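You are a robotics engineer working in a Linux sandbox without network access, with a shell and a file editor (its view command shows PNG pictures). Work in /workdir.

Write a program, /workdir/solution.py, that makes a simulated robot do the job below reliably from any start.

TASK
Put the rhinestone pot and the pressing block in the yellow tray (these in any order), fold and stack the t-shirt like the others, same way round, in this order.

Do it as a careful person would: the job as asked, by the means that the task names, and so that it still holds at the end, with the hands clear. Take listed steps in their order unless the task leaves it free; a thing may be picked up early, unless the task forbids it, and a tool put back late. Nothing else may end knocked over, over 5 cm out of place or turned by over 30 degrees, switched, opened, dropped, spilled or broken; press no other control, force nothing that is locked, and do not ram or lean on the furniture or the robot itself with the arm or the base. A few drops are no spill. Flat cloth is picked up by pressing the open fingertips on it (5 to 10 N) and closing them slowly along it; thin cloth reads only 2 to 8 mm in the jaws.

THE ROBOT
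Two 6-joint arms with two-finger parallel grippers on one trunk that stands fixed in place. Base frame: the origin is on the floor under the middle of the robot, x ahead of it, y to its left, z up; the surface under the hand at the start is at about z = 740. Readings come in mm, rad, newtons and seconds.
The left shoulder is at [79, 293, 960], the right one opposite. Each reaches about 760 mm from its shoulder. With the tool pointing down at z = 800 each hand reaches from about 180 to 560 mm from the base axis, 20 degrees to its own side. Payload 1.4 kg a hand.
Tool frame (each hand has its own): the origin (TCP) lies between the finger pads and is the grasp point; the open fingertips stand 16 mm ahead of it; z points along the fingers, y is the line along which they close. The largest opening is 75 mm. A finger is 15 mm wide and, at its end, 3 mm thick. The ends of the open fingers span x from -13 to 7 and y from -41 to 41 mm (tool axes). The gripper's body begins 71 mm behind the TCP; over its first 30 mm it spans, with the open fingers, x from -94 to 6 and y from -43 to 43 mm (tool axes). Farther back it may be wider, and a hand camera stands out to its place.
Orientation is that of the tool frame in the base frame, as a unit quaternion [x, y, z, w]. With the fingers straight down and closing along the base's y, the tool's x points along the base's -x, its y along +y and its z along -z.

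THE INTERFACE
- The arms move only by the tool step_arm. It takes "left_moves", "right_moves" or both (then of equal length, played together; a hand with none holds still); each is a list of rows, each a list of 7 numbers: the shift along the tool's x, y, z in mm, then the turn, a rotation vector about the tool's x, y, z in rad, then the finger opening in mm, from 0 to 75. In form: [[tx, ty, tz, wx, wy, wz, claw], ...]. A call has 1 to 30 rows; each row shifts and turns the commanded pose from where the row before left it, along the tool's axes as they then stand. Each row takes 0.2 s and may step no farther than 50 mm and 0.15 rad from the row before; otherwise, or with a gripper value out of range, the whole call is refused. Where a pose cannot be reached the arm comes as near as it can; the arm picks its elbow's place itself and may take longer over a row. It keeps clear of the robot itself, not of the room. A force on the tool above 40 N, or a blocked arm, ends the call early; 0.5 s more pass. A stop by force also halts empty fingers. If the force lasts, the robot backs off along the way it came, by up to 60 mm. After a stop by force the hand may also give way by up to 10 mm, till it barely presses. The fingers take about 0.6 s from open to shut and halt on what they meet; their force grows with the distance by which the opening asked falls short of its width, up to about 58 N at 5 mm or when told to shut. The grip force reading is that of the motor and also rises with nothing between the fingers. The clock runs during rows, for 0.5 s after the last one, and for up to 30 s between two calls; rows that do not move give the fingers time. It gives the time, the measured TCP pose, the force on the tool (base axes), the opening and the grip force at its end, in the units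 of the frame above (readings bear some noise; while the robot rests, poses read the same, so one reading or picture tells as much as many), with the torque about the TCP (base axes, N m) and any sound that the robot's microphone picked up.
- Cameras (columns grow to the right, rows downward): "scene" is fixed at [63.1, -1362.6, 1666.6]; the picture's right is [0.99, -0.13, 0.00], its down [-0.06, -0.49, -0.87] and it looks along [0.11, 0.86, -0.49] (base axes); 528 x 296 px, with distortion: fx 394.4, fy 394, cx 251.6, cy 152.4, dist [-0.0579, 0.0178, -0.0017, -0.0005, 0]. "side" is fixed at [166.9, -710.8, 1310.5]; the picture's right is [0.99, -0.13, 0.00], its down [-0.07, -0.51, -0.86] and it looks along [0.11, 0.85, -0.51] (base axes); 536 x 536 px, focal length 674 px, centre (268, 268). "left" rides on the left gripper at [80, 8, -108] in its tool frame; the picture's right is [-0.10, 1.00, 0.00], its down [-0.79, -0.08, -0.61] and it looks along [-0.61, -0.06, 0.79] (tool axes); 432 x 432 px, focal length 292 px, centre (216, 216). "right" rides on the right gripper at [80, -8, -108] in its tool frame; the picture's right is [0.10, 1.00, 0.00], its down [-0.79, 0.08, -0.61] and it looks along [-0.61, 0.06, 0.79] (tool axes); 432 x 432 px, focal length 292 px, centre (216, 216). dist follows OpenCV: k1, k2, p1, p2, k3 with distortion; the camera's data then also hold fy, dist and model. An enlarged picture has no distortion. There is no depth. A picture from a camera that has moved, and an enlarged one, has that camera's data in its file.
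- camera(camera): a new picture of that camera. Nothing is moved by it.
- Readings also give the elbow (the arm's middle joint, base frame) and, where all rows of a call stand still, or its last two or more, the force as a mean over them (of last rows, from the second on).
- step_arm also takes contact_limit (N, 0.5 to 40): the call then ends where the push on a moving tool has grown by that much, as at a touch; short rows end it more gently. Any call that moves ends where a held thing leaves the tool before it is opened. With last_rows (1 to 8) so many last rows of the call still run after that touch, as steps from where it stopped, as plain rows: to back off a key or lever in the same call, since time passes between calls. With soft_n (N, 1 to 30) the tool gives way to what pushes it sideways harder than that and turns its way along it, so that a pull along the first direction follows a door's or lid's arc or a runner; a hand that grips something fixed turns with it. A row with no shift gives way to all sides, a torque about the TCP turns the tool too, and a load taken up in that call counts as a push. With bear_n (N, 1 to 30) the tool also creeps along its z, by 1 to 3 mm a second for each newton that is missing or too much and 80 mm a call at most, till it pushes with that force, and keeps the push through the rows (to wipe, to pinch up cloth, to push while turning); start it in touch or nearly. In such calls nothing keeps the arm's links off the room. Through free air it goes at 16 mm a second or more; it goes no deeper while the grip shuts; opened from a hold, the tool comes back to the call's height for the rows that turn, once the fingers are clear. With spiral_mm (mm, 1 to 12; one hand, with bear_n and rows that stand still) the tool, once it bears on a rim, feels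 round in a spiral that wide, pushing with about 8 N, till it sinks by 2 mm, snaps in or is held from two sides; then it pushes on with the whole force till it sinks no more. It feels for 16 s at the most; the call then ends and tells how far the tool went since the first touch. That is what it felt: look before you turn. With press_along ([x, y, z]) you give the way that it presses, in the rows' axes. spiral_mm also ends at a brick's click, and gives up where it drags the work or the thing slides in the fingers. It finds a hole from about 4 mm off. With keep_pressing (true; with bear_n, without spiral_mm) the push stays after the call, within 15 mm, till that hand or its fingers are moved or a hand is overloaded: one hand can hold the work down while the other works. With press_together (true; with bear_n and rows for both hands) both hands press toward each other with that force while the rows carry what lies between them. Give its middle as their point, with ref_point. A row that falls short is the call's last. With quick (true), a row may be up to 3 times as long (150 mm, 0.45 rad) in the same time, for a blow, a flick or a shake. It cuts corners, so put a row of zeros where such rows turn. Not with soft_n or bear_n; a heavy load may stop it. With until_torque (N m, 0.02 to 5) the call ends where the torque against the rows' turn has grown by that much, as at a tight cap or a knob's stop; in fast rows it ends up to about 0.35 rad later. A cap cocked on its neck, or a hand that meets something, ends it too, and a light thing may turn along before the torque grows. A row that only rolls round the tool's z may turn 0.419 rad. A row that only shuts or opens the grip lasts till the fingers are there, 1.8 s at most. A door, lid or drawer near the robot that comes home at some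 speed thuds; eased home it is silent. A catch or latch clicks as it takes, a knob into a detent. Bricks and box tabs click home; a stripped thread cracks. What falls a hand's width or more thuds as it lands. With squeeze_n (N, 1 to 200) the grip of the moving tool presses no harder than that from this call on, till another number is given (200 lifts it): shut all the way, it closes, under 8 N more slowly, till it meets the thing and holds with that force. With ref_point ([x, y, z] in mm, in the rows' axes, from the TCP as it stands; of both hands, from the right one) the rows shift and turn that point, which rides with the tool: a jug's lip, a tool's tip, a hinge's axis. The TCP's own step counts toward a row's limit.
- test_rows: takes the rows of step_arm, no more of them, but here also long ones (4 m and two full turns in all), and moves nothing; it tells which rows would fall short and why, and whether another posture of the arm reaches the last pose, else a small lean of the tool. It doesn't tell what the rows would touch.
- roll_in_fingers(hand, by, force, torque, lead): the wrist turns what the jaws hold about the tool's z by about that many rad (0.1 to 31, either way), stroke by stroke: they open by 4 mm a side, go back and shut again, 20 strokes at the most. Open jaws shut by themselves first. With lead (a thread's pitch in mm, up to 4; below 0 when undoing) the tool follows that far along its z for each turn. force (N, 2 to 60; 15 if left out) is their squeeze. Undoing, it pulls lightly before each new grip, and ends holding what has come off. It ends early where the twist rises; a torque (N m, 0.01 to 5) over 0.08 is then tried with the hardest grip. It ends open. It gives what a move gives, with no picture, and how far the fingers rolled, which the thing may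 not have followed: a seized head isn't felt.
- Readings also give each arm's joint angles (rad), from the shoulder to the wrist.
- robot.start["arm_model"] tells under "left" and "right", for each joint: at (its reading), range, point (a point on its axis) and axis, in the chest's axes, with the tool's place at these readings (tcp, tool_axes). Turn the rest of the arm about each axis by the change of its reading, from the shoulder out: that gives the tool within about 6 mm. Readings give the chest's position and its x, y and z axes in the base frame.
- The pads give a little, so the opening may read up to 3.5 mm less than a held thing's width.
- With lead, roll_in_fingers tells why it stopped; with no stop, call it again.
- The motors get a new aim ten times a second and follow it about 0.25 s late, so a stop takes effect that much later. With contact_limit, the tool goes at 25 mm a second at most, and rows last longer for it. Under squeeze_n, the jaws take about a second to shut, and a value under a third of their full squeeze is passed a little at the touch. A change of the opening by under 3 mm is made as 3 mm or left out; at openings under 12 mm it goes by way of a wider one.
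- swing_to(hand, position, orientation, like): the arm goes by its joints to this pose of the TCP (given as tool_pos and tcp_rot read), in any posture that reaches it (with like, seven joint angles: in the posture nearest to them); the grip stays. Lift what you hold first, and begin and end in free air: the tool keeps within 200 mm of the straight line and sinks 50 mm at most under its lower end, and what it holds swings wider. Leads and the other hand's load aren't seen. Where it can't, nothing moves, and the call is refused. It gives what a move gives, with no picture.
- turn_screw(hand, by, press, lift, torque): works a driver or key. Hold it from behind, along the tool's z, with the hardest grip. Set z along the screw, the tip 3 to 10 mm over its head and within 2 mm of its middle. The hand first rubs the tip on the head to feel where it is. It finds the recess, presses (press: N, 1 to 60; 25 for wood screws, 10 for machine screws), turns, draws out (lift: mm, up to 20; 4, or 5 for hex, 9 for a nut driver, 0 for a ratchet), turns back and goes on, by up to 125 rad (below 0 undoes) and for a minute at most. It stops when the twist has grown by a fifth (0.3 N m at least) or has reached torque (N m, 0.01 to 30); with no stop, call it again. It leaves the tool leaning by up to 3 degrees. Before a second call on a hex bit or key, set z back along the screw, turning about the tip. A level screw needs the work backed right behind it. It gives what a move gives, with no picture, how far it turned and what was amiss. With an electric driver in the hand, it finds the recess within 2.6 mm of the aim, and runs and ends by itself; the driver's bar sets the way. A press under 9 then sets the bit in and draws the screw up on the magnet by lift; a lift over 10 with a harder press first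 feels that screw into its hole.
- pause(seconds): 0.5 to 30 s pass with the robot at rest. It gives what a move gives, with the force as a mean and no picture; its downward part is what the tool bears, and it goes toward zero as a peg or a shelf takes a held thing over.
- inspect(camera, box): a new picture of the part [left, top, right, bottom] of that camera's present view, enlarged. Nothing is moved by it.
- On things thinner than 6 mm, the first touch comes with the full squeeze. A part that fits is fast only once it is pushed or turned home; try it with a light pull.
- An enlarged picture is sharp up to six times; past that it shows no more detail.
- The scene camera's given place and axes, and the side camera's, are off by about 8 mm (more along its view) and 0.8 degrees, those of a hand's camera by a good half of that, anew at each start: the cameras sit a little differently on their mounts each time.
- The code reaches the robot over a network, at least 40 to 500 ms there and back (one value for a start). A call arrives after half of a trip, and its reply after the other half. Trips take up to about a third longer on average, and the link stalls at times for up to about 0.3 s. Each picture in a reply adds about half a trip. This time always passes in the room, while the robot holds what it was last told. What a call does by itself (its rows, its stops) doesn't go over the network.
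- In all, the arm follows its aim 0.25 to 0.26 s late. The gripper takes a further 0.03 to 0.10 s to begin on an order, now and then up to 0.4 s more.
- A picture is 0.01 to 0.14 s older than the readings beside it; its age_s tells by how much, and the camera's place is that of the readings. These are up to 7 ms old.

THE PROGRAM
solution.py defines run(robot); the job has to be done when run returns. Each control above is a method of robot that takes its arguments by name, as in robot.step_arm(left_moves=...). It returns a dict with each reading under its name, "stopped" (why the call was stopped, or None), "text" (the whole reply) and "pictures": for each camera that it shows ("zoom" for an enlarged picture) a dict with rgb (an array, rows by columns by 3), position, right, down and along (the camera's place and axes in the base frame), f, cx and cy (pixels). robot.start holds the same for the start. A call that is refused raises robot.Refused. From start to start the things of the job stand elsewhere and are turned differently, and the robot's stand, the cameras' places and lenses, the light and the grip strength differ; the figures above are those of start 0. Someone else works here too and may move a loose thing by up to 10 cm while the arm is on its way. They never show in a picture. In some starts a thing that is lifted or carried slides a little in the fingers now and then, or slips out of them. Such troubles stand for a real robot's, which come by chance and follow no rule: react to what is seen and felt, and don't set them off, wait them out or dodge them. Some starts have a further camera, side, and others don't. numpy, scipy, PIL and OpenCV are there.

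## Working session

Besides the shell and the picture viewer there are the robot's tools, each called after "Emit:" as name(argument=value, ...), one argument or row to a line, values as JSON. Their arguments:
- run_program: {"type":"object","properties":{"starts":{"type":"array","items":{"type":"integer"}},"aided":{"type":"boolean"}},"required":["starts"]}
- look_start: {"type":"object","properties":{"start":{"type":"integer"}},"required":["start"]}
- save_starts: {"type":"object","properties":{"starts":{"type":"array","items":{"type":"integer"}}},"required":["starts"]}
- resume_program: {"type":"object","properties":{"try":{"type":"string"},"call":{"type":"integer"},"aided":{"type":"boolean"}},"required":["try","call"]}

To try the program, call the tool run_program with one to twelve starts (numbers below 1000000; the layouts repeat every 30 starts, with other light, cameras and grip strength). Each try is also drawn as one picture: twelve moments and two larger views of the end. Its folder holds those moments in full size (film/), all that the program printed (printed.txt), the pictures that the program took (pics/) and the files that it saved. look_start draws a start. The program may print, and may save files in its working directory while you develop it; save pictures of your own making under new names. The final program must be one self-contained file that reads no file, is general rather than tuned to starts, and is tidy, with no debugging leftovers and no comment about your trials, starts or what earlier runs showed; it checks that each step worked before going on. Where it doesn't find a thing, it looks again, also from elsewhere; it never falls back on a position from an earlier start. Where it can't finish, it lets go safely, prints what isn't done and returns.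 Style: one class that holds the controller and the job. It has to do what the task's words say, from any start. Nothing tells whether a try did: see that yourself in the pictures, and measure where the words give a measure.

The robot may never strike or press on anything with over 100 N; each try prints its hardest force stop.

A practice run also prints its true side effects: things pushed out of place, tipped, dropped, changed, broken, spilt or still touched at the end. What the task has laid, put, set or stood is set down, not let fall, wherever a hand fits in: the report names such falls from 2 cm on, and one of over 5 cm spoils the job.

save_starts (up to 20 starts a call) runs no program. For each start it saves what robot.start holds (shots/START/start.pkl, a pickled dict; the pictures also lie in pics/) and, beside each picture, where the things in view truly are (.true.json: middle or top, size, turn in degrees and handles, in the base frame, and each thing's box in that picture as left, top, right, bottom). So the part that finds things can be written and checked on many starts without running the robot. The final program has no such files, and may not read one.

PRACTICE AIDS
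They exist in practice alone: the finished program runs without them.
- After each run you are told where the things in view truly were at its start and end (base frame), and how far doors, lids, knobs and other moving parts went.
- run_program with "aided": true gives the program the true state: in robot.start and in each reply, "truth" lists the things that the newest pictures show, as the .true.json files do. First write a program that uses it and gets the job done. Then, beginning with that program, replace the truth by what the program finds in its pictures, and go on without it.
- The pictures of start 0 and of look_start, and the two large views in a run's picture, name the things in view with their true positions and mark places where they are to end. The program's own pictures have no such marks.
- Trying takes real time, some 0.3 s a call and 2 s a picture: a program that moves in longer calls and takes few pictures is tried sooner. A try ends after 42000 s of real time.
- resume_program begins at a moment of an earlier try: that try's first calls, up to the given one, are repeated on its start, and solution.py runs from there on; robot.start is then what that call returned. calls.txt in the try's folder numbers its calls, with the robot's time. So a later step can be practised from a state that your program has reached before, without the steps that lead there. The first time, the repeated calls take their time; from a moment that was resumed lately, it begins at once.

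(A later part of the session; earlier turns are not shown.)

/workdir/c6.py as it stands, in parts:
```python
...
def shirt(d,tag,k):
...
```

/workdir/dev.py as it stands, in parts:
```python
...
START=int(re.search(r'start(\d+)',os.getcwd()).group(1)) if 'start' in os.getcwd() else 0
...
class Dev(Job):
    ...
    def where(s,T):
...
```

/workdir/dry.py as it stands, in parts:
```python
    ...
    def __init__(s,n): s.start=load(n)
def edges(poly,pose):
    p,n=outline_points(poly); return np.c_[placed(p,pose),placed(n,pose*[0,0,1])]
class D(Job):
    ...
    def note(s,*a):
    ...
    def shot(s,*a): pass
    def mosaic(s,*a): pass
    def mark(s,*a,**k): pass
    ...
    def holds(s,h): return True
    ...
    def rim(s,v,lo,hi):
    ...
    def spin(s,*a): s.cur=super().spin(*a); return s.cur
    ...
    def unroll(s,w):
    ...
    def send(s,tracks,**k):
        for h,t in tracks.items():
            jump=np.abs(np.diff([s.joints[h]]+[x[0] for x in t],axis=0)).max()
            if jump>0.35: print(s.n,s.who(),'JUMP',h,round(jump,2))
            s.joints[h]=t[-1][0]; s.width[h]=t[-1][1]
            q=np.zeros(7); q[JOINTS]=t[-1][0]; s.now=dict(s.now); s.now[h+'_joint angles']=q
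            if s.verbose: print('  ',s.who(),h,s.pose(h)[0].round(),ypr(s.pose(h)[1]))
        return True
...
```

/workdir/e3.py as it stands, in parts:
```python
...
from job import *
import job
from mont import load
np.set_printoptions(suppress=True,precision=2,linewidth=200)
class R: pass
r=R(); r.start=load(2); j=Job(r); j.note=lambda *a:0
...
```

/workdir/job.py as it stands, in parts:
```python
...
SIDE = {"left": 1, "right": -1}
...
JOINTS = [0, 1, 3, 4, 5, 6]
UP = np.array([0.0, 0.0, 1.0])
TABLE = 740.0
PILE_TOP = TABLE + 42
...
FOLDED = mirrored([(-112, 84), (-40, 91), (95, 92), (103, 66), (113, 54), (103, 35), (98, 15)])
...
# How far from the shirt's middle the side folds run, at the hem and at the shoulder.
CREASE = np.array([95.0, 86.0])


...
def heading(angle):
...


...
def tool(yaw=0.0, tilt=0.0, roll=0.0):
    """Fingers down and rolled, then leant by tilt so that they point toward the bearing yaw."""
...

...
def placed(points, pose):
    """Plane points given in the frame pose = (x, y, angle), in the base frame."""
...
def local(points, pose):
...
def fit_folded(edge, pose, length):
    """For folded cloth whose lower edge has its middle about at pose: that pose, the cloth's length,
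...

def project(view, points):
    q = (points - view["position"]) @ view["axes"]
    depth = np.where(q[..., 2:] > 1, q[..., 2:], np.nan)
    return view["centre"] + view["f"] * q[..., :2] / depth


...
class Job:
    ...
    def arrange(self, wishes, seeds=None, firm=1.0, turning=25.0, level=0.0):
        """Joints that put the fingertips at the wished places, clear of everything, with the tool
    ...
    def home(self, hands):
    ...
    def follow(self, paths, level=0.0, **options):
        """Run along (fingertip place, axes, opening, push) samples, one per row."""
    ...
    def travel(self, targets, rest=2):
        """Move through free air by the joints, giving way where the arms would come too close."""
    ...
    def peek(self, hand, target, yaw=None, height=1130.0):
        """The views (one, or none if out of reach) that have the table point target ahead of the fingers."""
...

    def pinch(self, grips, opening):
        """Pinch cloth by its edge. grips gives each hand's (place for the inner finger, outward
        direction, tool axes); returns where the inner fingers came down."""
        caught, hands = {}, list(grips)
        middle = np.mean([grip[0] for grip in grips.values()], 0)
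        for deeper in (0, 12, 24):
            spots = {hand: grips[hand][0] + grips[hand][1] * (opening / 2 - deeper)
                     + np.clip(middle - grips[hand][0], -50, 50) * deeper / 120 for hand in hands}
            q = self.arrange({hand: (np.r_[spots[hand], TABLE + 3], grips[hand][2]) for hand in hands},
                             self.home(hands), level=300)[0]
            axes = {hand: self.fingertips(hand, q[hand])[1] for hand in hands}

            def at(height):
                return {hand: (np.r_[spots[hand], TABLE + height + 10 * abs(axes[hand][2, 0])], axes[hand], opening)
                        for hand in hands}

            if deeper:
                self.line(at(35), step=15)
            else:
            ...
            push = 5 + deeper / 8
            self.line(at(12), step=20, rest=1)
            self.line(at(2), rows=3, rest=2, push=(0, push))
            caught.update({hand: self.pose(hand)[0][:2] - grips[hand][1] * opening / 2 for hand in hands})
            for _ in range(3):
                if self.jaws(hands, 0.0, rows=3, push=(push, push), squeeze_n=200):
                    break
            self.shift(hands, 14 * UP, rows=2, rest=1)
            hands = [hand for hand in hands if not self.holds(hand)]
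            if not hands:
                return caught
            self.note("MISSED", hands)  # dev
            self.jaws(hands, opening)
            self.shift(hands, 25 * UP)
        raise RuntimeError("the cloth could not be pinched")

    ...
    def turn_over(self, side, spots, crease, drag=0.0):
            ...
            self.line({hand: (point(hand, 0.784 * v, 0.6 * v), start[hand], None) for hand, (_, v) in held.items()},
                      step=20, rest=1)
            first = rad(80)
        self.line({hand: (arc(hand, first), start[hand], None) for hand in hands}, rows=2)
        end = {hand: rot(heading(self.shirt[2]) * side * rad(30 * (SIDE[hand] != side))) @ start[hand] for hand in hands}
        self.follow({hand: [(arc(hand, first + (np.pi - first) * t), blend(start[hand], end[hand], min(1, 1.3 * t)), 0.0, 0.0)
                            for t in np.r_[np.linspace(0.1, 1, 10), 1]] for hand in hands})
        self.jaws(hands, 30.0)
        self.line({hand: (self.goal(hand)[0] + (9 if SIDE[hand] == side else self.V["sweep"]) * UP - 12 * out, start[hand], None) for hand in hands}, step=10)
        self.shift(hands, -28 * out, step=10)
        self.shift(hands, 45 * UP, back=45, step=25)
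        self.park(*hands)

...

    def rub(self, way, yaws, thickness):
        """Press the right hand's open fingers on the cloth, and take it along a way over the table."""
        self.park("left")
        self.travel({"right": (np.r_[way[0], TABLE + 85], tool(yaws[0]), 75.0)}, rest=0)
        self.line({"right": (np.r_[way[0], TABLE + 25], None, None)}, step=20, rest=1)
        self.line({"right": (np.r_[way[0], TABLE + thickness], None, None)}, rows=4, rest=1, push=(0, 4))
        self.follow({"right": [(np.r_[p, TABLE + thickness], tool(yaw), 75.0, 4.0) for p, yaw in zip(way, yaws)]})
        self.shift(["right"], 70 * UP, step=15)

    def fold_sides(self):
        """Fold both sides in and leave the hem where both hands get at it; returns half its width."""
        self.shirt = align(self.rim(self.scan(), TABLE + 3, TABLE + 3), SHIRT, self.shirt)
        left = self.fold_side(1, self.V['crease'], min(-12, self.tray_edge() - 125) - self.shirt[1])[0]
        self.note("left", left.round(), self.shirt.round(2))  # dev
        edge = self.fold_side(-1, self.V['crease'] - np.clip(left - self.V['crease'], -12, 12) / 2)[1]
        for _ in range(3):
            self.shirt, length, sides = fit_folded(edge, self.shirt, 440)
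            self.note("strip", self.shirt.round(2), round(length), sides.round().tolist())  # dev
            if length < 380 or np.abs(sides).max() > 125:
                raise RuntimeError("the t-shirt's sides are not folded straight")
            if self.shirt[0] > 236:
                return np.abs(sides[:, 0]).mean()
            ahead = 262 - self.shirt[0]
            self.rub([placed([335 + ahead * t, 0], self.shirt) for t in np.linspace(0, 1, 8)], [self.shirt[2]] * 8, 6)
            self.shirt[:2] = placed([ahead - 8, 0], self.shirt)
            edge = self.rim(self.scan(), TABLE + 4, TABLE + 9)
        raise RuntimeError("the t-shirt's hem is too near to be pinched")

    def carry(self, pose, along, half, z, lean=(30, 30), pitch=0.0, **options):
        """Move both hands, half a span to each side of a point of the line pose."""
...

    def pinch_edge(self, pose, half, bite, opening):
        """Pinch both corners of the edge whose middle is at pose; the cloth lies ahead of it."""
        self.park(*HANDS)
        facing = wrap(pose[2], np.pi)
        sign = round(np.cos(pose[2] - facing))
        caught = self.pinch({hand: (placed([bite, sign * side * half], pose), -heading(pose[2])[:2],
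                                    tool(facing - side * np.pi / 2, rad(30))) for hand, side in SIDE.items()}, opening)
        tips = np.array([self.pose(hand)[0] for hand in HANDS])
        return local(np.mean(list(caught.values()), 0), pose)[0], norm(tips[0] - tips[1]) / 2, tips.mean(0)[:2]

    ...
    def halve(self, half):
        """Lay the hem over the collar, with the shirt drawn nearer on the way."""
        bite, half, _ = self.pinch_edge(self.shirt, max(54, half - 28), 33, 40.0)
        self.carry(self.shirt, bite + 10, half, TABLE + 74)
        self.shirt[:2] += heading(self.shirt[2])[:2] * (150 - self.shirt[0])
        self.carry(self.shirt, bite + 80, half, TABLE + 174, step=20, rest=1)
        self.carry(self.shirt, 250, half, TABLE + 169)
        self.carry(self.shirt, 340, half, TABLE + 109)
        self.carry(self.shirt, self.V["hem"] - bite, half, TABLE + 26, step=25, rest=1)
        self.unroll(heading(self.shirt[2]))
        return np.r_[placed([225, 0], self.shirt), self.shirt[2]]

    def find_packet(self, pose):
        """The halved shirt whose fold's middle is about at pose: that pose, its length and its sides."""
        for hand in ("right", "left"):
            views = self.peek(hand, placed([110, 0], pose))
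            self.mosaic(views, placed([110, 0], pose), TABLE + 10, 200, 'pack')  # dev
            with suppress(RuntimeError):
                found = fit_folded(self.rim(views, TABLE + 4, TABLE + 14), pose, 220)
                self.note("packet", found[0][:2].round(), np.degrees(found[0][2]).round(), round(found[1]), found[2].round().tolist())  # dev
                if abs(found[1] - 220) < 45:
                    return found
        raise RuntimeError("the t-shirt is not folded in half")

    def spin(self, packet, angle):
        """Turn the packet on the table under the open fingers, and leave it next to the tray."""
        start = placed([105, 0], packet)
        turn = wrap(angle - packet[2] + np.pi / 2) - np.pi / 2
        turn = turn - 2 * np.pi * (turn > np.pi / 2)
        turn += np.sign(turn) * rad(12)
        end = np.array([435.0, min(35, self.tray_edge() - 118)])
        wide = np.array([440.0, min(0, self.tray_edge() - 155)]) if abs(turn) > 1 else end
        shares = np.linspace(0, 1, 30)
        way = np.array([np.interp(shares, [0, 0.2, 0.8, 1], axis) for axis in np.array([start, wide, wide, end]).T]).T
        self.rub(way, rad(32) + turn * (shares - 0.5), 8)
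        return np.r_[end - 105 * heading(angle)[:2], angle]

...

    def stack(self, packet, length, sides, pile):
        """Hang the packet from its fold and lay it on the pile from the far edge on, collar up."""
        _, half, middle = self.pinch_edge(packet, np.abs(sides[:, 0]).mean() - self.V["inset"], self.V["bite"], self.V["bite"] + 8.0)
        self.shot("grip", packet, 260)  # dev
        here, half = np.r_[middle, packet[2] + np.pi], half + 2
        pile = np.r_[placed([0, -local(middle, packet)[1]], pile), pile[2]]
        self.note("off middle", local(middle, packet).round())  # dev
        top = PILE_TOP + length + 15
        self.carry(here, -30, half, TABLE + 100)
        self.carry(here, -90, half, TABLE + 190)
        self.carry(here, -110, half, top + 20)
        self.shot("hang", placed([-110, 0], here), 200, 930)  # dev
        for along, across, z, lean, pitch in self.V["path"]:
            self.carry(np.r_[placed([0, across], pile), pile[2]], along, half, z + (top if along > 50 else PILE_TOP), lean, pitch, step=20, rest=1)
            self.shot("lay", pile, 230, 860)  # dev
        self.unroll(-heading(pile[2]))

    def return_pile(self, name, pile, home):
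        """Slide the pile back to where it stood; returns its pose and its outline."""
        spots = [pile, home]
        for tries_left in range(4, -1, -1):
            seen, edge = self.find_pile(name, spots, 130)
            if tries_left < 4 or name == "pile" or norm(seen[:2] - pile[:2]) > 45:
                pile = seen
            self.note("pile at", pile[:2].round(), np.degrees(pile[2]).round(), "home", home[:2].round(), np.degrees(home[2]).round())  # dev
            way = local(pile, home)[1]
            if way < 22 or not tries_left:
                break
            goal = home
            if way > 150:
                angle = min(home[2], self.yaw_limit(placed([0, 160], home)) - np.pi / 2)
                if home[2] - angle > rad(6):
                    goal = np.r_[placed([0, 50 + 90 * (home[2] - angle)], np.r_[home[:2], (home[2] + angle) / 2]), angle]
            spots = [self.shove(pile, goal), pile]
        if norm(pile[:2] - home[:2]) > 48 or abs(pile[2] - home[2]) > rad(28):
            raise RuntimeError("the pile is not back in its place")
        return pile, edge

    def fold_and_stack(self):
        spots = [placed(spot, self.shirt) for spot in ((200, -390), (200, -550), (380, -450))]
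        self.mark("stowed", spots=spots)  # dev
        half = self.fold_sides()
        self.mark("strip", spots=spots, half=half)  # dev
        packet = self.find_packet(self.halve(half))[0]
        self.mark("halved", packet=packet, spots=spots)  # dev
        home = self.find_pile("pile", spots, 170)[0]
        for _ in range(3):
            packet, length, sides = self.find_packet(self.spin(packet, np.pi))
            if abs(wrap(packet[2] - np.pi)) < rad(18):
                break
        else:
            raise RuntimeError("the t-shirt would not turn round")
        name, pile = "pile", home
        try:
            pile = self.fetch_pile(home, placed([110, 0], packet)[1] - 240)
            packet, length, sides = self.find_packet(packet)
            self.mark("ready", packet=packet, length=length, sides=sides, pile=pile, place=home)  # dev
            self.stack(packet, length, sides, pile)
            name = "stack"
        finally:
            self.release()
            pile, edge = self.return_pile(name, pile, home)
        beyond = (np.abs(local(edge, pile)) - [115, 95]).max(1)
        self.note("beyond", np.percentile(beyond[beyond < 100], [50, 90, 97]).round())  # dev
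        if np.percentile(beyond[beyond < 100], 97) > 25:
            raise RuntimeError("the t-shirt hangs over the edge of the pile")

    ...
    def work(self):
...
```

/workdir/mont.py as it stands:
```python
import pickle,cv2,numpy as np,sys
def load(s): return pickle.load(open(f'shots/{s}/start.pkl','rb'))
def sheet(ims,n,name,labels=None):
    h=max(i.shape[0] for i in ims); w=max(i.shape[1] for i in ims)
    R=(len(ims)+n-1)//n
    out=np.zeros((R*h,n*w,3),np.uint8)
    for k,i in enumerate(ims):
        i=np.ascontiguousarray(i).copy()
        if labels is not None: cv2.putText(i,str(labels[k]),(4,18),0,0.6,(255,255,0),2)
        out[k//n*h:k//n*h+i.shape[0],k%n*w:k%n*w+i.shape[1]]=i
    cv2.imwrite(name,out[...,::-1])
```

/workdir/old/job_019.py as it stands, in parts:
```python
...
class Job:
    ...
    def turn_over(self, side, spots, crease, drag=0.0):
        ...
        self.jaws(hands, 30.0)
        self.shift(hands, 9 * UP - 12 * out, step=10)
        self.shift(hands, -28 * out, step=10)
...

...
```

View /workdir/v.png

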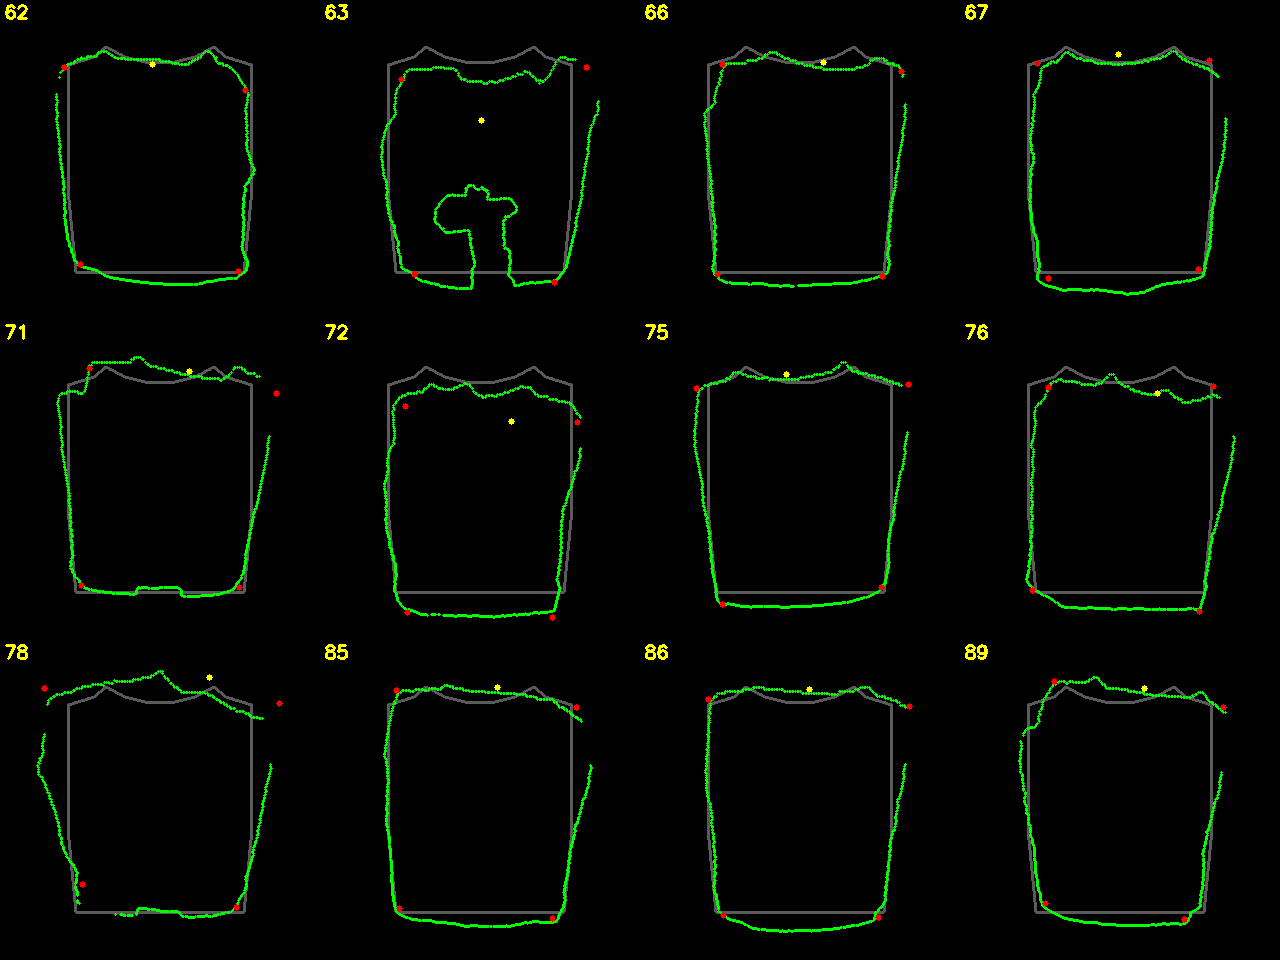

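```bash
cd /workdir && cp job.py old/job_022.py && python - <<'EOF'
s=open('job.py').read()
def rep(a,b):
    global s
    assert s.count(a)==1,(s.count(a),a); s=s.replace(a,b)
rep('''CREASE = np.array([95.0, 86.0])
''','''CREASE = np.array([96.0, 87.0])
# The packet's way onto the pile: along and across it, height over it, the two hands' lean and their pitch.
LAYING = [(130, 10, 265, (50, 15), 0), (125, 10, 187, (50, 15), 0), (60, 10, 180, (50, 15), 5),
          (-10, 5, 125, (50, 15), 15), (-72, 0, 55, (40, 22), 30), (-92, 0, 20, (36, 26), 30)]
''')
rep('''def project(view, points):''','''def neckline(edge, pose, near):
    """How far to the left of the line pose the middle of the collar lies, about near ahead (0 if unseen)."""
    points, normals = local(edge, pose), local(edge[:, 2:], pose * [0, 0, 1])
    points = points[(np.abs(points - [near, 0]) < [35, 115]).all(1) & (normals[:, 0] > 0.3)]
    fits = [(3.0, 0.0)]
    for middle in np.arange(-50.0, 51.0):
        along, across = (points[np.abs(points[:, 1] - middle) < 72] - [0, middle]).T
        if len(along) > 40:
            rest = along - np.interp(np.abs(across), FOLDED[6:1:-1, 1], FOLDED[6:1:-1, 0])
            rest -= np.polyval(np.polyfit(across, rest, 1), across)
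            fits.append((np.minimum(np.abs(rest), 6).mean(), middle))
    return min(fits)[1]


def project(view, points):''')
rep('''    def pinch(self, grips, opening):
        """Pinch cloth by its edge. grips gives each hand's (place for the inner finger, outward
        direction, tool axes); returns where the inner fingers came down."""''','''    def pinch(self, grips, opening, thickness=0.9):
        """Pinch cloth of at least that thickness by its edge. grips gives each hand's (place for the
        inner finger, outward direction, tool axes); returns where the inner fingers came down."""''')
rep('''* deeper / 120 for hand in hands}
            q = self.arrange({hand: (np.r_[spots[hand], TABLE + 3], grips[hand][2]) for hand in hands},
                             self.home(hands), level=300)[0]
''','''* deeper / 100 for hand in hands}
            wishes = {hand: (np.r_[spots[hand], TABLE + 3], grips[hand][2]) for hand in hands}
            q = self.arrange(wishes, self.arrange(wishes, self.home(hands), 0.1, 400)[0], level=300)[0]
''')
rep('''            hands = [hand for hand in hands if not self.holds(hand)]
            if not hands:''','''            hands = [hand for hand in hands if not self.holds(hand) or deeper < 24 and self.now[hand + "_width"] < thickness]
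            if not hands:''')
rep('''(9 if SIDE[hand] == side else self.V["sweep"]) * UP - 12 * out''','''9 * UP - 12 * out''')
s=s.replace("self.V['crease']","CREASE")
rep('''        self.travel({"right": (np.r_[way[0], TABLE + 85], tool(yaws[0]), 75.0)}, rest=0)
        self.line({"right": (np.r_[way[0], TABLE + 25], None, None)}, step=20, rest=1)
        self.line({"right": (np.r_[way[0], TABLE + thickness], None, None)}, rows=4, rest=1, push=(0, 4))
        self.follow({"right": [(np.r_[p, TABLE + thickness], tool(yaw), 75.0, 4.0) for p, yaw in zip(way, yaws)]})
''','''        self.travel({"right": (np.r_[way[0], z + 77], tool(yaws[0]), 75.0)}, rest=0)
        self.line({"right": (np.r_[way[0], z + 17], None, None)}, step=20, rest=1)
        self.line({"right": (np.r_[way[0], z], None, None)}, rows=4, rest=1, push=(0, push))
        self.follow({"right": [(np.r_[p, z], tool(yaw), 75.0, push) for p, yaw in zip(way, yaws)]})
''')
rep('''def rub(self, way, yaws, thickness):
        """Press the right hand's open fingers on the cloth, and take it along a way over the table."""''','''def rub(self, way, yaws, z, push=4.0):
        """Press the right hand's open fingers on cloth at height z, and take it along a way."""''')
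rep("[self.shirt[2]] * 8, 6)","[self.shirt[2]] * 8, TABLE + 6)")
rep("(shares - 0.5), 8)","(shares - 0.5), TABLE + 8)")
rep('''    def pinch_edge(self, pose, half, bite, opening):''','''    def pinch_edge(self, pose, half, bite, thickness=0.9):''')
rep('''for hand, side in SIDE.items()}, opening)
        tips''','''for hand, side in SIDE.items()}, bite + 8.0, thickness)
        tips''')
rep("max(54, half - 28), 33, 40.0)","max(54, half - 28), 33)")
rep('self.V["hem"] - bite','424 - bite')
rep('''        """The halved shirt whose fold's middle is about at pose: that pose, its length and its sides."""''','''        """The halved shirt whose fold's middle is about at pose: that pose, half the fold's width,
        and how far the collar lies to the left."""''')
rep('''                found = fit_folded(self.rim(views, TABLE + 4, TABLE + 14), pose, 220)
                self.note("packet", found[0][:2].round(), np.degrees(found[0][2]).round(), round(found[1]), found[2].round().tolist())  # dev
                if abs(found[1] - 220) < 45:
                    return found
''','''                edge = self.rim(views, TABLE + 4, TABLE + 14)
                packet, length, sides = fit_folded(edge, pose, 220)
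                self.note("packet", packet[:2].round(), np.degrees(packet[2]).round(), round(length), sides.round().tolist(), "neck", neckline(edge, packet, length - 10))  # dev
                if abs(length - 225) < 45:
                    return packet, np.abs(sides[:, 0]).mean(), neckline(edge, packet, length - 10)
''')
a=s.index("    def stack(self"); b=s.index("    def return_pile")
s=s[:a]+'''    def stack(self, packet, half, collar, pile):
        """Hang the packet from its fold and lay it on the pile from the far edge on, collar up."""
        _, half, middle = self.pinch_edge(packet, half - self.V["inset"], self.V["bite"], 3.5)
        self.shot("grip", packet, 260)  # dev
        here, half = np.r_[middle, packet[2] + np.pi], half + self.V["taut"]
        skew = (collar + 10) / 215
        line = np.r_[placed([0, 94 * skew - local(middle, packet)[1]], pile), pile[2] + skew]
        self.note("off middle", local(middle, packet).round(), "collar", collar)  # dev
        for along, height in ((-30, 58), (-90, 148), (-110, 265)):
            self.carry(here, along, half, PILE_TOP + height)
        self.shot("hang", placed([-110, 0], here), 200, 930)  # dev
        for along, across, height, lean, pitch in LAYING:
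            self.carry(np.r_[placed([0, across], line), line[2]], along, half, PILE_TOP + height, lean, pitch, step=20, rest=1)
            self.shot("lay", pile, 230, 860)  # dev
        self.unroll(-heading(line[2]))

    def straighten(self, pile):
        """Turn the t-shirt about its fold till its collar lies over the middle of the pile."""
        for _ in range(2):
            views = self.peek("right", pile)
            self.mosaic(views, pile, PILE_TOP + 30, 200, "laid")  # dev
            self.where(self.truth)  # dev
            collar = neckline(self.rim(views, PILE_TOP + 6, PILE_TOP + 6), pile, 103)
            self.note("collar on pile", collar)  # dev
            if abs(collar) < self.V["tol"]:
                return
            shares = np.linspace(0, 1 + self.V["over"] / abs(collar), 8)
            self.rub([placed([45, 0.73 * collar * (1 - t)], pile) for t in shares], pile[2] + collar / 215 * (1 - shares),
                     PILE_TOP + self.V["z"], self.V["push"])

'''+s[b:]
rep('''            packet, length, sides = self.find_packet(self.spin(packet, np.pi))
''','''            packet = self.find_packet(self.spin(packet, np.pi))[0]
''')
rep('''            packet, length, sides = self.find_packet(packet)
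            self.mark("ready", packet=packet, length=length, sides=sides, pile=pile, place=home)  # dev
            self.stack(packet, length, sides, pile)
            name = "stack"
''','''            self.mark("ready", packet=packet, pile=pile, place=home)  # dev
            self.stack(*self.find_packet(packet), pile)
            name = "stack"
            self.straighten(pile)
''')
open('job.py','w').write(s)
d=open('dry.py').read()
import re
d=re.sub(r"    F=\(50,15\); V=.*; verbose=False","    V=dict(inset=22,bite=44,taut=5,tol=-1,over=5,z=8,push=4.); verbose=False; truth=[]\n    def where(s,T): pass",d)
d=d.replace("q=np.zeros(7); q[JOINTS]=t[-1][0]; s.now=dict(s.now);","q=np.zeros(7); q[JOINTS]=t[-1][0]; s.now=dict(s.now); s.now[h+'_width']=6.;")
d=d.replace("def edges(poly,pose):","import job\njob.neckline=lambda *a:COL\nCOL=float(__import__('os').environ.get('COL',20))\ndef edges(poly,pose):")
open('dry.py','w').write(d)
EOF
cat > t.py <<'EOF'
STARTS=[60,61,63,64,65,68,69,70,78,79,86,88]
def run(robot):
    k=STARTS.index(START)
    Dev.V=dict(inset=24,bite=(42,48)[k%2],taut=(2,6)[k//2%2],tol=5,over=4,z=(8,12,6)[k%3],push=(4.,2.,6.)[k%3])
    d=Dev(robot); d.note(Dev.V)
    try: d.work()
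    except Exception: d.note(traceback.format_exc()); print('CRASH')
EOF
grep -n "self.V" job.py | cut -c1-140; (time python dry.py $(seq 0 14)) 2>&1 | tail -30 & (COL=-20 python dry.py $(seq 15 29) 2>&1 | tail -30); wait
```

```text
1007:        _, half, middle = self.pinch_edge(packet, half - self.V["inset"], self.V["bite"], 3.5)
1009:        here, half = np.r_[middle, packet[2] + np.pi], half + self.V["taut"]
1029:            if abs(collar) < self.V["tol"]:
1031:            shares = np.linspace(0, 1 + self.V["over"] / abs(collar), 8)
1033:                     PILE_TOP + self.V["z"], self.V["push"])
16 shove JUMP right 0.43
21 shove JUMP right 0.43
2 shove JUMP right 0.43

real	5m21.427s
user	5m16.848s
sys	0m0.106s
```

```bash
cd /workdir && python dry.py 2 -v | grep -B4 -A4 JUMP | cut -c1-160; cat job.py dev.py t.py > solution.py; python -c "import ast;ast.parse(open('solution.py').read())"
```

```text
   peek right [ 261.  -30. 1034.] [21 15  6]
2 find_packet packet [540.  35.] 180.0 212 [[90.0, 90.0], [-90.0, -90.0]] neck 20.0
2 shove shove [ 494. -527.] -7.0 [ 421. -205.] 9.0 26
   shove right [ 503. -664.  870.] [-99  16 -13]
2 shove JUMP right 0.43
   shove right [ 502. -663.  747.] [-88   1 -24]
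   shove right [ 506. -632.  747.] [-91   0 -19]
   shove right [ 462. -304.  747.] [-81   0   2]
   shove right [ 467. -336.  754.] [-81   0   2]
```

Emit:
run_program(
  starts=[60,61,63,64,65,68,69,70,78,79,86,88],
  aided=true,
)

```text
start 60: the program ran to its end; ended at 520 s after 261 calls; force stops 0; side effects: none; picture: runs/023_start60/film.png
truly, at the start (base frame, mm): rhinestone pot middle [247.0, 198.0, 756.0], turned -102.0 degrees; yellow tray top [487.0, 168.0, 744.0], turned -90.0 degrees; pressing block middle [283.0, 103.0, 753.0], turned 147.0 degrees; teal t-shirt middle [443.0, -170.0, 742.0], its own corners (two of the hem, then the upper outer ends) [[212.0, -337.0, 742.0], [212.0, -4.0, 742.0], [558.0, 82.0, 743.0], [558.0, -422.0, 743.0]], the middle of its top edge [646.0, -170.0, 742.0], 100% lying open; yellow tray middle [487.0, 168.0, 752.0], turned -90.0 degrees
truly, at the end (base frame, mm): rhinestone pot middle [534.0, 173.0, 760.0], turned -161.0 degrees; yellow tray top [487.0, 168.0, 744.0], turned -90.0 degrees; pressing block middle [460.0, 167.0, 757.0], turned 179.0 degrees; teal t-shirt middle [419.0, -585.0, 793.0], its own corners (two of the hem, then the upper outer ends) [[414.0, -501.0, 786.0], [526.0, -616.0, 789.0], [459.0, -507.0, 790.0], [496.0, -562.0, 783.0]], the middle of its top edge [527.0, -523.0, 765.0], 32% lying open; folded teal t-shirt middle [424.0, -588.0, 771.0], turned -55.0 degrees; folded teal t-shirt middle [428.0, -581.0, 750.0], turned -59.0 degrees; yellow tray middle [487.0, 168.0, 752.0], turned -90.0 degrees

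start 61: the program ran to its end; ended at 452 s after 229 calls; force stops 0; side effects: none; picture: runs/023_start61/film.png
truly, at the start (base frame, mm): rhinestone pot middle [299.0, 292.0, 756.0], turned 113.0 degrees; yellow tray top [482.0, 294.0, 744.0], turned 62.0 degrees; pressing block middle [327.0, 201.0, 753.0], turned -105.0 degrees; teal t-shirt middle [493.0, -70.0, 742.0], its own corners (two of the hem, then the upper outer ends) [[262.0, -237.0, 742.0], [262.0, 96.0, 742.0], [608.0, 182.0, 743.0], [608.0, -322.0, 743.0]], the middle of its top edge [696.0, -70.0, 742.0], 100% lying open; yellow tray middle [482.0, 294.0, 752.0], turned 62.0 degrees
truly, at the end (base frame, mm): rhinestone pot middle [527.0, 276.0, 760.0], turned 116.0 degrees; yellow tray top [482.0, 294.0, 744.0], turned 62.0 degrees; pressing block middle [455.0, 313.0, 757.0], turned -27.0 degrees; teal t-shirt middle [461.0, -442.0, 796.0], its own corners (two of the hem, then the upper outer ends) [[540.0, -403.0, 787.0], [506.0, -502.0, 785.0], [537.0, -443.0, 787.0], [507.0, -502.0, 788.0]], the middle of its top edge [581.0, -487.0, 783.0], 30% lying open; folded teal t-shirt middle [476.0, -451.0, 771.0], turned -106.0 degrees; folded teal t-shirt middle [485.0, -455.0, 750.0], turned -108.0 degrees; yellow tray middle [482.0, 294.0, 752.0], turned 62.0 degrees

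start 63: the program ran to its end; ended at 543 s after 237 calls; force stops 0; side effects: none; picture: runs/023_start63/film.png
truly, at the start (base frame, mm): rhinestone pot middle [350.0, 287.0, 756.0], turned -122.0 degrees; yellow tray top [487.0, 318.0, 744.0], turned -90.0 degrees; pressing block middle [293.0, 425.0, 753.0], turned -49.0 degrees; teal t-shirt middle [443.0, -20.0, 742.0], its own corners (two of the hem, then the upper outer ends) [[212.0, -187.0, 742.0], [212.0, 146.0, 742.0], [558.0, 232.0, 743.0], [558.0, -272.0, 743.0]], the middle of its top edge [646.0, -20.0, 742.0], 100% lying open; yellow tray middle [487.0, 318.0, 752.0], turned -90.0 degrees
truly, at the end (base frame, mm): rhinestone pot middle [534.0, 317.0, 760.0], turned -120.0 degrees; yellow tray top [487.0, 318.0, 744.0], turned -90.0 degrees; pressing block middle [459.0, 324.0, 757.0], turned 0.0 degrees; teal t-shirt middle [503.0, -407.0, 793.0], its own corners (two of the hem, then the upper outer ends) [[585.0, -349.0, 786.0], [554.0, -514.0, 792.0], [575.0, -378.0, 789.0], [575.0, -453.0, 783.0]], the middle of its top edge [628.0, -429.0, 779.0], 31% lying open; yellow tray middle [487.0, 318.0, 752.0], turned -90.0 degrees; folded teal t-shirt middle [509.0, -409.0, 771.0], turned -97.0 degrees; folded teal t-shirt middle [519.0, -416.0, 750.0], turned -98.0 degrees

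start 64: the program ran to its end; ended at 429 s after 224 calls; force stops 0; side effects: none; picture: runs/023_start64/film.png
truly, at the start (base frame, mm): rhinestone pot middle [345.0, 410.0, 756.0], turned 151.0 degrees; yellow tray top [487.0, 318.0, 744.0], turned -90.0 degrees; pressing block middle [311.0, 236.0, 753.0], turned -24.0 degrees; teal t-shirt middle [443.0, -20.0, 742.0], its own corners (two of the hem, then the upper outer ends) [[212.0, -187.0, 742.0], [212.0, 146.0, 742.0], [558.0, 232.0, 743.0], [558.0, -272.0, 743.0]], the middle of its top edge [646.0, -20.0, 742.0], 100% lying open; yellow tray middle [487.0, 318.0, 752.0], turned -90.0 degrees
truly, at the end (base frame, mm): rhinestone pot middle [535.0, 319.0, 760.0], turned 151.0 degrees; yellow tray top [487.0, 318.0, 744.0], turned -90.0 degrees; pressing block middle [460.0, 320.0, 757.0], turned -1.0 degrees; teal t-shirt middle [396.0, -423.0, 795.0], its own corners (two of the hem, then the upper outer ends) [[472.0, -365.0, 793.0], [461.0, -502.0, 788.0], [474.0, -391.0, 796.0], [454.0, -464.0, 790.0]], the middle of its top edge [521.0, -446.0, 783.0], 30% lying open; folded teal t-shirt middle [409.0, -427.0, 771.0], turned -98.0 degrees; folded teal t-shirt middle [420.0, -435.0, 750.0], turned -99.0 degrees; yellow tray middle [487.0, 318.0, 752.0], turned -90.0 degrees

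start 65: the program ran to its end; ended at 465 s after 217 calls; force stops 0; side effects: none; picture: runs/023_start65/film.png
truly, at the start (base frame, mm): rhinestone pot middle [334.0, 239.0, 756.0], turned 15.0 degrees; yellow tray top [537.0, 218.0, 744.0], turned -90.0 degrees; pressing block middle [370.0, 146.0, 753.0], turned -131.0 degrees; teal t-shirt middle [493.0, -120.0, 742.0], its own corners (two of the hem, then the upper outer ends) [[262.0, -287.0, 742.0], [262.0, 46.0, 742.0], [608.0, 132.0, 743.0], [608.0, -372.0, 743.0]], the middle of its top edge [696.0, -120.0, 742.0], 100% lying open; yellow tray middle [537.0, 218.0, 752.0], turned -90.0 degrees
truly, at the end (base frame, mm): rhinestone pot middle [587.0, 220.0, 760.0], turned 15.0 degrees; yellow tray top [537.0, 218.0, 744.0], turned -90.0 degrees; pressing block middle [504.0, 222.0, 757.0], turned 179.0 degrees; teal t-shirt middle [438.0, -480.0, 793.0], its own corners (two of the hem, then the upper outer ends) [[535.0, -412.0, 784.0], [510.0, -533.0, 787.0], [512.0, -465.0, 794.0], [519.0, -506.0, 784.0]], the middle of its top edge [555.0, -500.0, 776.0], 31% lying open; folded teal t-shirt middle [436.0, -484.0, 771.0], turned -98.0 degrees; folded teal t-shirt middle [446.0, -487.0, 750.0], turned -96.0 degrees; yellow tray middle [537.0, 218.0, 752.0], turned -90.0 degrees

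start 68: the program ran to its end; ended at 468 s after 233 calls; force stops 0; side effects: none; picture: runs/023_start68/film.png
truly, at the start (base frame, mm): rhinestone pot middle [320.0, 276.0, 756.0], turned 80.0 degrees; yellow tray top [537.0, 268.0, 744.0], turned -90.0 degrees; pressing block middle [296.0, 143.0, 753.0], turned -69.0 degrees; teal t-shirt middle [493.0, -70.0, 742.0], its own corners (two of the hem, then the upper outer ends) [[262.0, -237.0, 742.0], [262.0, 96.0, 742.0], [608.0, 182.0, 743.0], [608.0, -322.0, 743.0]], the middle of its top edge [696.0, -70.0, 742.0], 100% lying open; yellow tray middle [537.0, 268.0, 752.0], turned -90.0 degrees
truly, at the end (base frame, mm): rhinestone pot middle [590.0, 270.0, 760.0], turned 80.0 degrees; yellow tray top [537.0, 268.0, 744.0], turned -90.0 degrees; pressing block middle [507.0, 268.0, 757.0], turned 1.0 degrees; teal t-shirt middle [506.0, -477.0, 795.0], its own corners (two of the hem, then the upper outer ends) [[553.0, -417.0, 786.0], [573.0, -494.0, 785.0], [572.0, -446.0, 786.0], [574.0, -521.0, 789.0]], the middle of its top edge [639.0, -465.0, 783.0], 30% lying open; folded teal t-shirt middle [527.0, -475.0, 771.0], turned -81.0 degrees; folded teal t-shirt middle [539.0, -466.0, 750.0], turned -82.0 degrees; yellow tray middle [537.0, 268.0, 752.0], turned -90.0 degrees

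start 69: the program ran to its end; ended at 463 s after 231 calls; force stops 0; side effects: none; picture: runs/023_start69/film.png
truly, at the start (base frame, mm): rhinestone pot middle [311.0, 150.0, 756.0], turned -5.0 degrees; yellow tray top [537.0, 218.0, 744.0], turned -90.0 degrees; pressing block middle [297.0, 248.0, 753.0], turned -101.0 degrees; teal t-shirt middle [493.0, -120.0, 742.0], its own corners (two of the hem, then the upper outer ends) [[262.0, -287.0, 742.0], [262.0, 46.0, 742.0], [608.0, 132.0, 743.0], [608.0, -372.0, 743.0]], the middle of its top edge [696.0, -120.0, 742.0], 100% lying open; yellow tray middle [537.0, 218.0, 752.0], turned -90.0 degrees
truly, at the end (base frame, mm): rhinestone pot middle [586.0, 223.0, 760.0], turned -3.0 degrees; yellow tray top [537.0, 218.0, 744.0], turned -90.0 degrees; pressing block middle [504.0, 220.0, 757.0], turned 178.0 degrees; teal t-shirt middle [397.0, -485.0, 794.0], its own corners (two of the hem, then the upper outer ends) [[455.0, -442.0, 785.0], [467.0, -542.0, 786.0], [474.0, -452.0, 789.0], [445.0, -487.0, 783.0]], the middle of its top edge [528.0, -491.0, 783.0], 31% lying open; folded teal t-shirt middle [413.0, -486.0, 771.0], turned -88.0 degrees; folded teal t-shirt middle [427.0, -485.0, 750.0], turned -89.0 degrees; yellow tray middle [537.0, 218.0, 752.0], turned -90.0 degrees

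start 70: the program ran to its end; ended at 500 s after 258 calls; force stops 1, the hardest at 40 N; side effects: none; picture: runs/023_start70/film.png
truly, at the start (base frame, mm): rhinestone pot middle [259.0, 252.0, 756.0], turned -107.0 degrees; yellow tray top [487.0, 218.0, 744.0], turned -90.0 degrees; pressing block middle [323.0, 155.0, 753.0], turned 10.0 degrees; teal t-shirt middle [443.0, -120.0, 742.0], its own corners (two of the hem, then the upper outer ends) [[212.0, -287.0, 742.0], [212.0, 46.0, 742.0], [558.0, 132.0, 743.0], [558.0, -372.0, 743.0]], the middle of its top edge [646.0, -120.0, 742.0], 100% lying open; yellow tray middle [487.0, 218.0, 752.0], turned -90.0 degrees
truly, at the end (base frame, mm): rhinestone pot middle [532.0, 220.0, 760.0], turned -170.0 degrees; yellow tray top [487.0, 218.0, 744.0], turned -90.0 degrees; pressing block middle [459.0, 216.0, 757.0], turned -2.0 degrees; teal t-shirt middle [428.0, -500.0, 796.0], its own corners (two of the hem, then the upper outer ends) [[484.0, -448.0, 786.0], [511.0, -536.0, 786.0], [489.0, -439.0, 792.0], [485.0, -540.0, 795.0]], the middle of its top edge [556.0, -492.0, 783.0], 29% lying open; folded teal t-shirt middle [458.0, -498.0, 771.0], turned -87.0 degrees; folded teal t-shirt middle [472.0, -496.0, 750.0], turned -88.0 degrees; yellow tray middle [487.0, 218.0, 752.0], turned -90.0 degrees

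start 78: the program ran to its end; ended at 503 s after 247 calls; force stops 0; side effects: none; picture: runs/023_start78/film.png
truly, at the start (base frame, mm): rhinestone pot middle [348.0, 248.0, 756.0], turned 24.0 degrees; yellow tray top [535.0, 196.0, 744.0], turned -119.0 degrees; pressing block middle [374.0, 100.0, 753.0], turned -93.0 degrees; teal t-shirt middle [543.0, -170.0, 742.0], its own corners (two of the hem, then the upper outer ends) [[312.0, -337.0, 742.0], [312.0, -4.0, 742.0], [658.0, 82.0, 743.0], [658.0, -422.0, 743.0]], the middle of its top edge [746.0, -170.0, 742.0], 100% lying open; yellow tray middle [535.0, 196.0, 752.0], turned -119.0 degrees
truly, at the end (base frame, mm): rhinestone pot middle [580.0, 173.0, 760.0], turned 29.0 degrees; yellow tray top [535.0, 196.0, 744.0], turned -119.0 degrees; pressing block middle [512.0, 209.0, 757.0], turned -27.0 degrees; teal t-shirt middle [425.0, -542.0, 797.0], its own corners (two of the hem, then the upper outer ends) [[489.0, -516.0, 783.0], [531.0, -582.0, 783.0], [447.0, -466.0, 797.0], [456.0, -586.0, 791.0]], the middle of its top edge [545.0, -527.0, 783.0], 25% lying open; folded teal t-shirt middle [456.0, -551.0, 771.0], turned -91.0 degrees; folded teal t-shirt middle [467.0, -552.0, 750.0], turned -92.0 degrees; yellow tray middle [535.0, 196.0, 752.0], turned -119.0 degrees

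start 79: the program ran to its end; ended at 493 s after 255 calls; force stops 1, the hardest at 40 N; side effects: none; picture: runs/023_start79/film.png
truly, at the start (base frame, mm): rhinestone pot middle [405.0, 402.0, 756.0], turned -50.0 degrees; yellow tray top [487.0, 268.0, 744.0], turned -90.0 degrees; pressing block middle [323.0, 227.0, 753.0], turned -8.0 degrees; teal t-shirt middle [443.0, -70.0, 742.0], its own corners (two of the hem, then the upper outer ends) [[212.0, -237.0, 742.0], [212.0, 96.0, 742.0], [558.0, 182.0, 743.0], [558.0, -322.0, 743.0]], the middle of its top edge [646.0, -70.0, 742.0], 100% lying open; yellow tray middle [487.0, 268.0, 752.0], turned -90.0 degrees
truly, at the end (base frame, mm): rhinestone pot middle [532.0, 275.0, 760.0], turned -46.0 degrees; yellow tray top [487.0, 268.0, 744.0], turned -90.0 degrees; pressing block middle [462.0, 266.0, 757.0], turned 1.0 degrees; teal t-shirt middle [450.0, -461.0, 795.0], its own corners (two of the hem, then the upper outer ends) [[501.0, -407.0, 783.0], [533.0, -516.0, 786.0], [512.0, -399.0, 793.0], [501.0, -481.0, 786.0]], the middle of its top edge [575.0, -433.0, 783.0], 28% lying open; folded teal t-shirt middle [488.0, -458.0, 771.0], turned -81.0 degrees; yellow tray middle [487.0, 268.0, 752.0], turned -90.0 degrees; folded teal t-shirt middle [500.0, -452.0, 750.0], turned -81.0 degrees

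start 86: the program ran to its end; ended at 476 s after 228 calls; force stops 0; side effects: none; picture: runs/023_start86/film.png
truly, at the start (base frame, mm): rhinestone pot middle [394.0, 427.0, 756.0], turned 132.0 degrees; yellow tray top [537.0, 318.0, 744.0], turned -90.0 degrees; pressing block middle [300.0, 198.0, 753.0], turned -113.0 degrees; teal t-shirt middle [493.0, -20.0, 742.0], its own corners (two of the hem, then the upper outer ends) [[262.0, -187.0, 742.0], [262.0, 146.0, 742.0], [608.0, 232.0, 743.0], [608.0, -272.0, 743.0]], the middle of its top edge [696.0, -20.0, 742.0], 100% lying open; yellow tray middle [537.0, 318.0, 752.0], turned -90.0 degrees
truly, at the end (base frame, mm): rhinestone pot middle [582.0, 324.0, 760.0], turned 132.0 degrees; yellow tray top [537.0, 318.0, 744.0], turned -90.0 degrees; pressing block middle [504.0, 323.0, 757.0], turned 179.0 degrees; teal t-shirt middle [392.0, -424.0, 795.0], its own corners (two of the hem, then the upper outer ends) [[456.0, -364.0, 786.0], [477.0, -468.0, 786.0], [425.0, -363.0, 800.0], [464.0, -463.0, 787.0]], the middle of its top edge [521.0, -415.0, 783.0], 29% lying open; folded teal t-shirt middle [407.0, -424.0, 771.0], turned -83.0 degrees; folded teal t-shirt middle [421.0, -418.0, 750.0], turned -84.0 degrees; yellow tray middle [537.0, 318.0, 752.0], turned -90.0 degrees

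start 88: the program ran to its end; ended at 431 s after 229 calls; force stops 0; side effects: none; picture: runs/023_start88/film.png
truly, at the start (base frame, mm): rhinestone pot middle [365.0, 118.0, 756.0], turned 109.0 degrees; yellow tray top [537.0, 168.0, 744.0], turned -90.0 degrees; pressing block middle [445.0, 55.0, 753.0], turned -81.0 degrees; teal t-shirt middle [493.0, -170.0, 742.0], its own corners (two of the hem, then the upper outer ends) [[262.0, -337.0, 742.0], [262.0, -4.0, 742.0], [608.0, 82.0, 743.0], [608.0, -422.0, 743.0]], the middle of its top edge [696.0, -170.0, 742.0], 100% lying open; yellow tray middle [537.0, 168.0, 752.0], turned -90.0 degrees
truly, at the end (base frame, mm): rhinestone pot middle [574.0, 169.0, 760.0], turned 109.0 degrees; yellow tray top [537.0, 168.0, 744.0], turned -90.0 degrees; pressing block middle [503.0, 166.0, 757.0], turned 0.0 degrees; teal t-shirt middle [408.0, -514.0, 794.0], its own corners (two of the hem, then the upper outer ends) [[464.0, -452.0, 786.0], [498.0, -564.0, 786.0], [485.0, -487.0, 785.0], [455.0, -534.0, 788.0]], the middle of its top edge [536.0, -527.0, 783.0], 32% lying open; folded teal t-shirt middle [424.0, -518.0, 771.0], turned -90.0 degrees; folded teal t-shirt middle [435.0, -518.0, 750.0], turned -92.0 degrees; yellow tray middle [537.0, 168.0, 752.0], turned -90.0 degrees
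```

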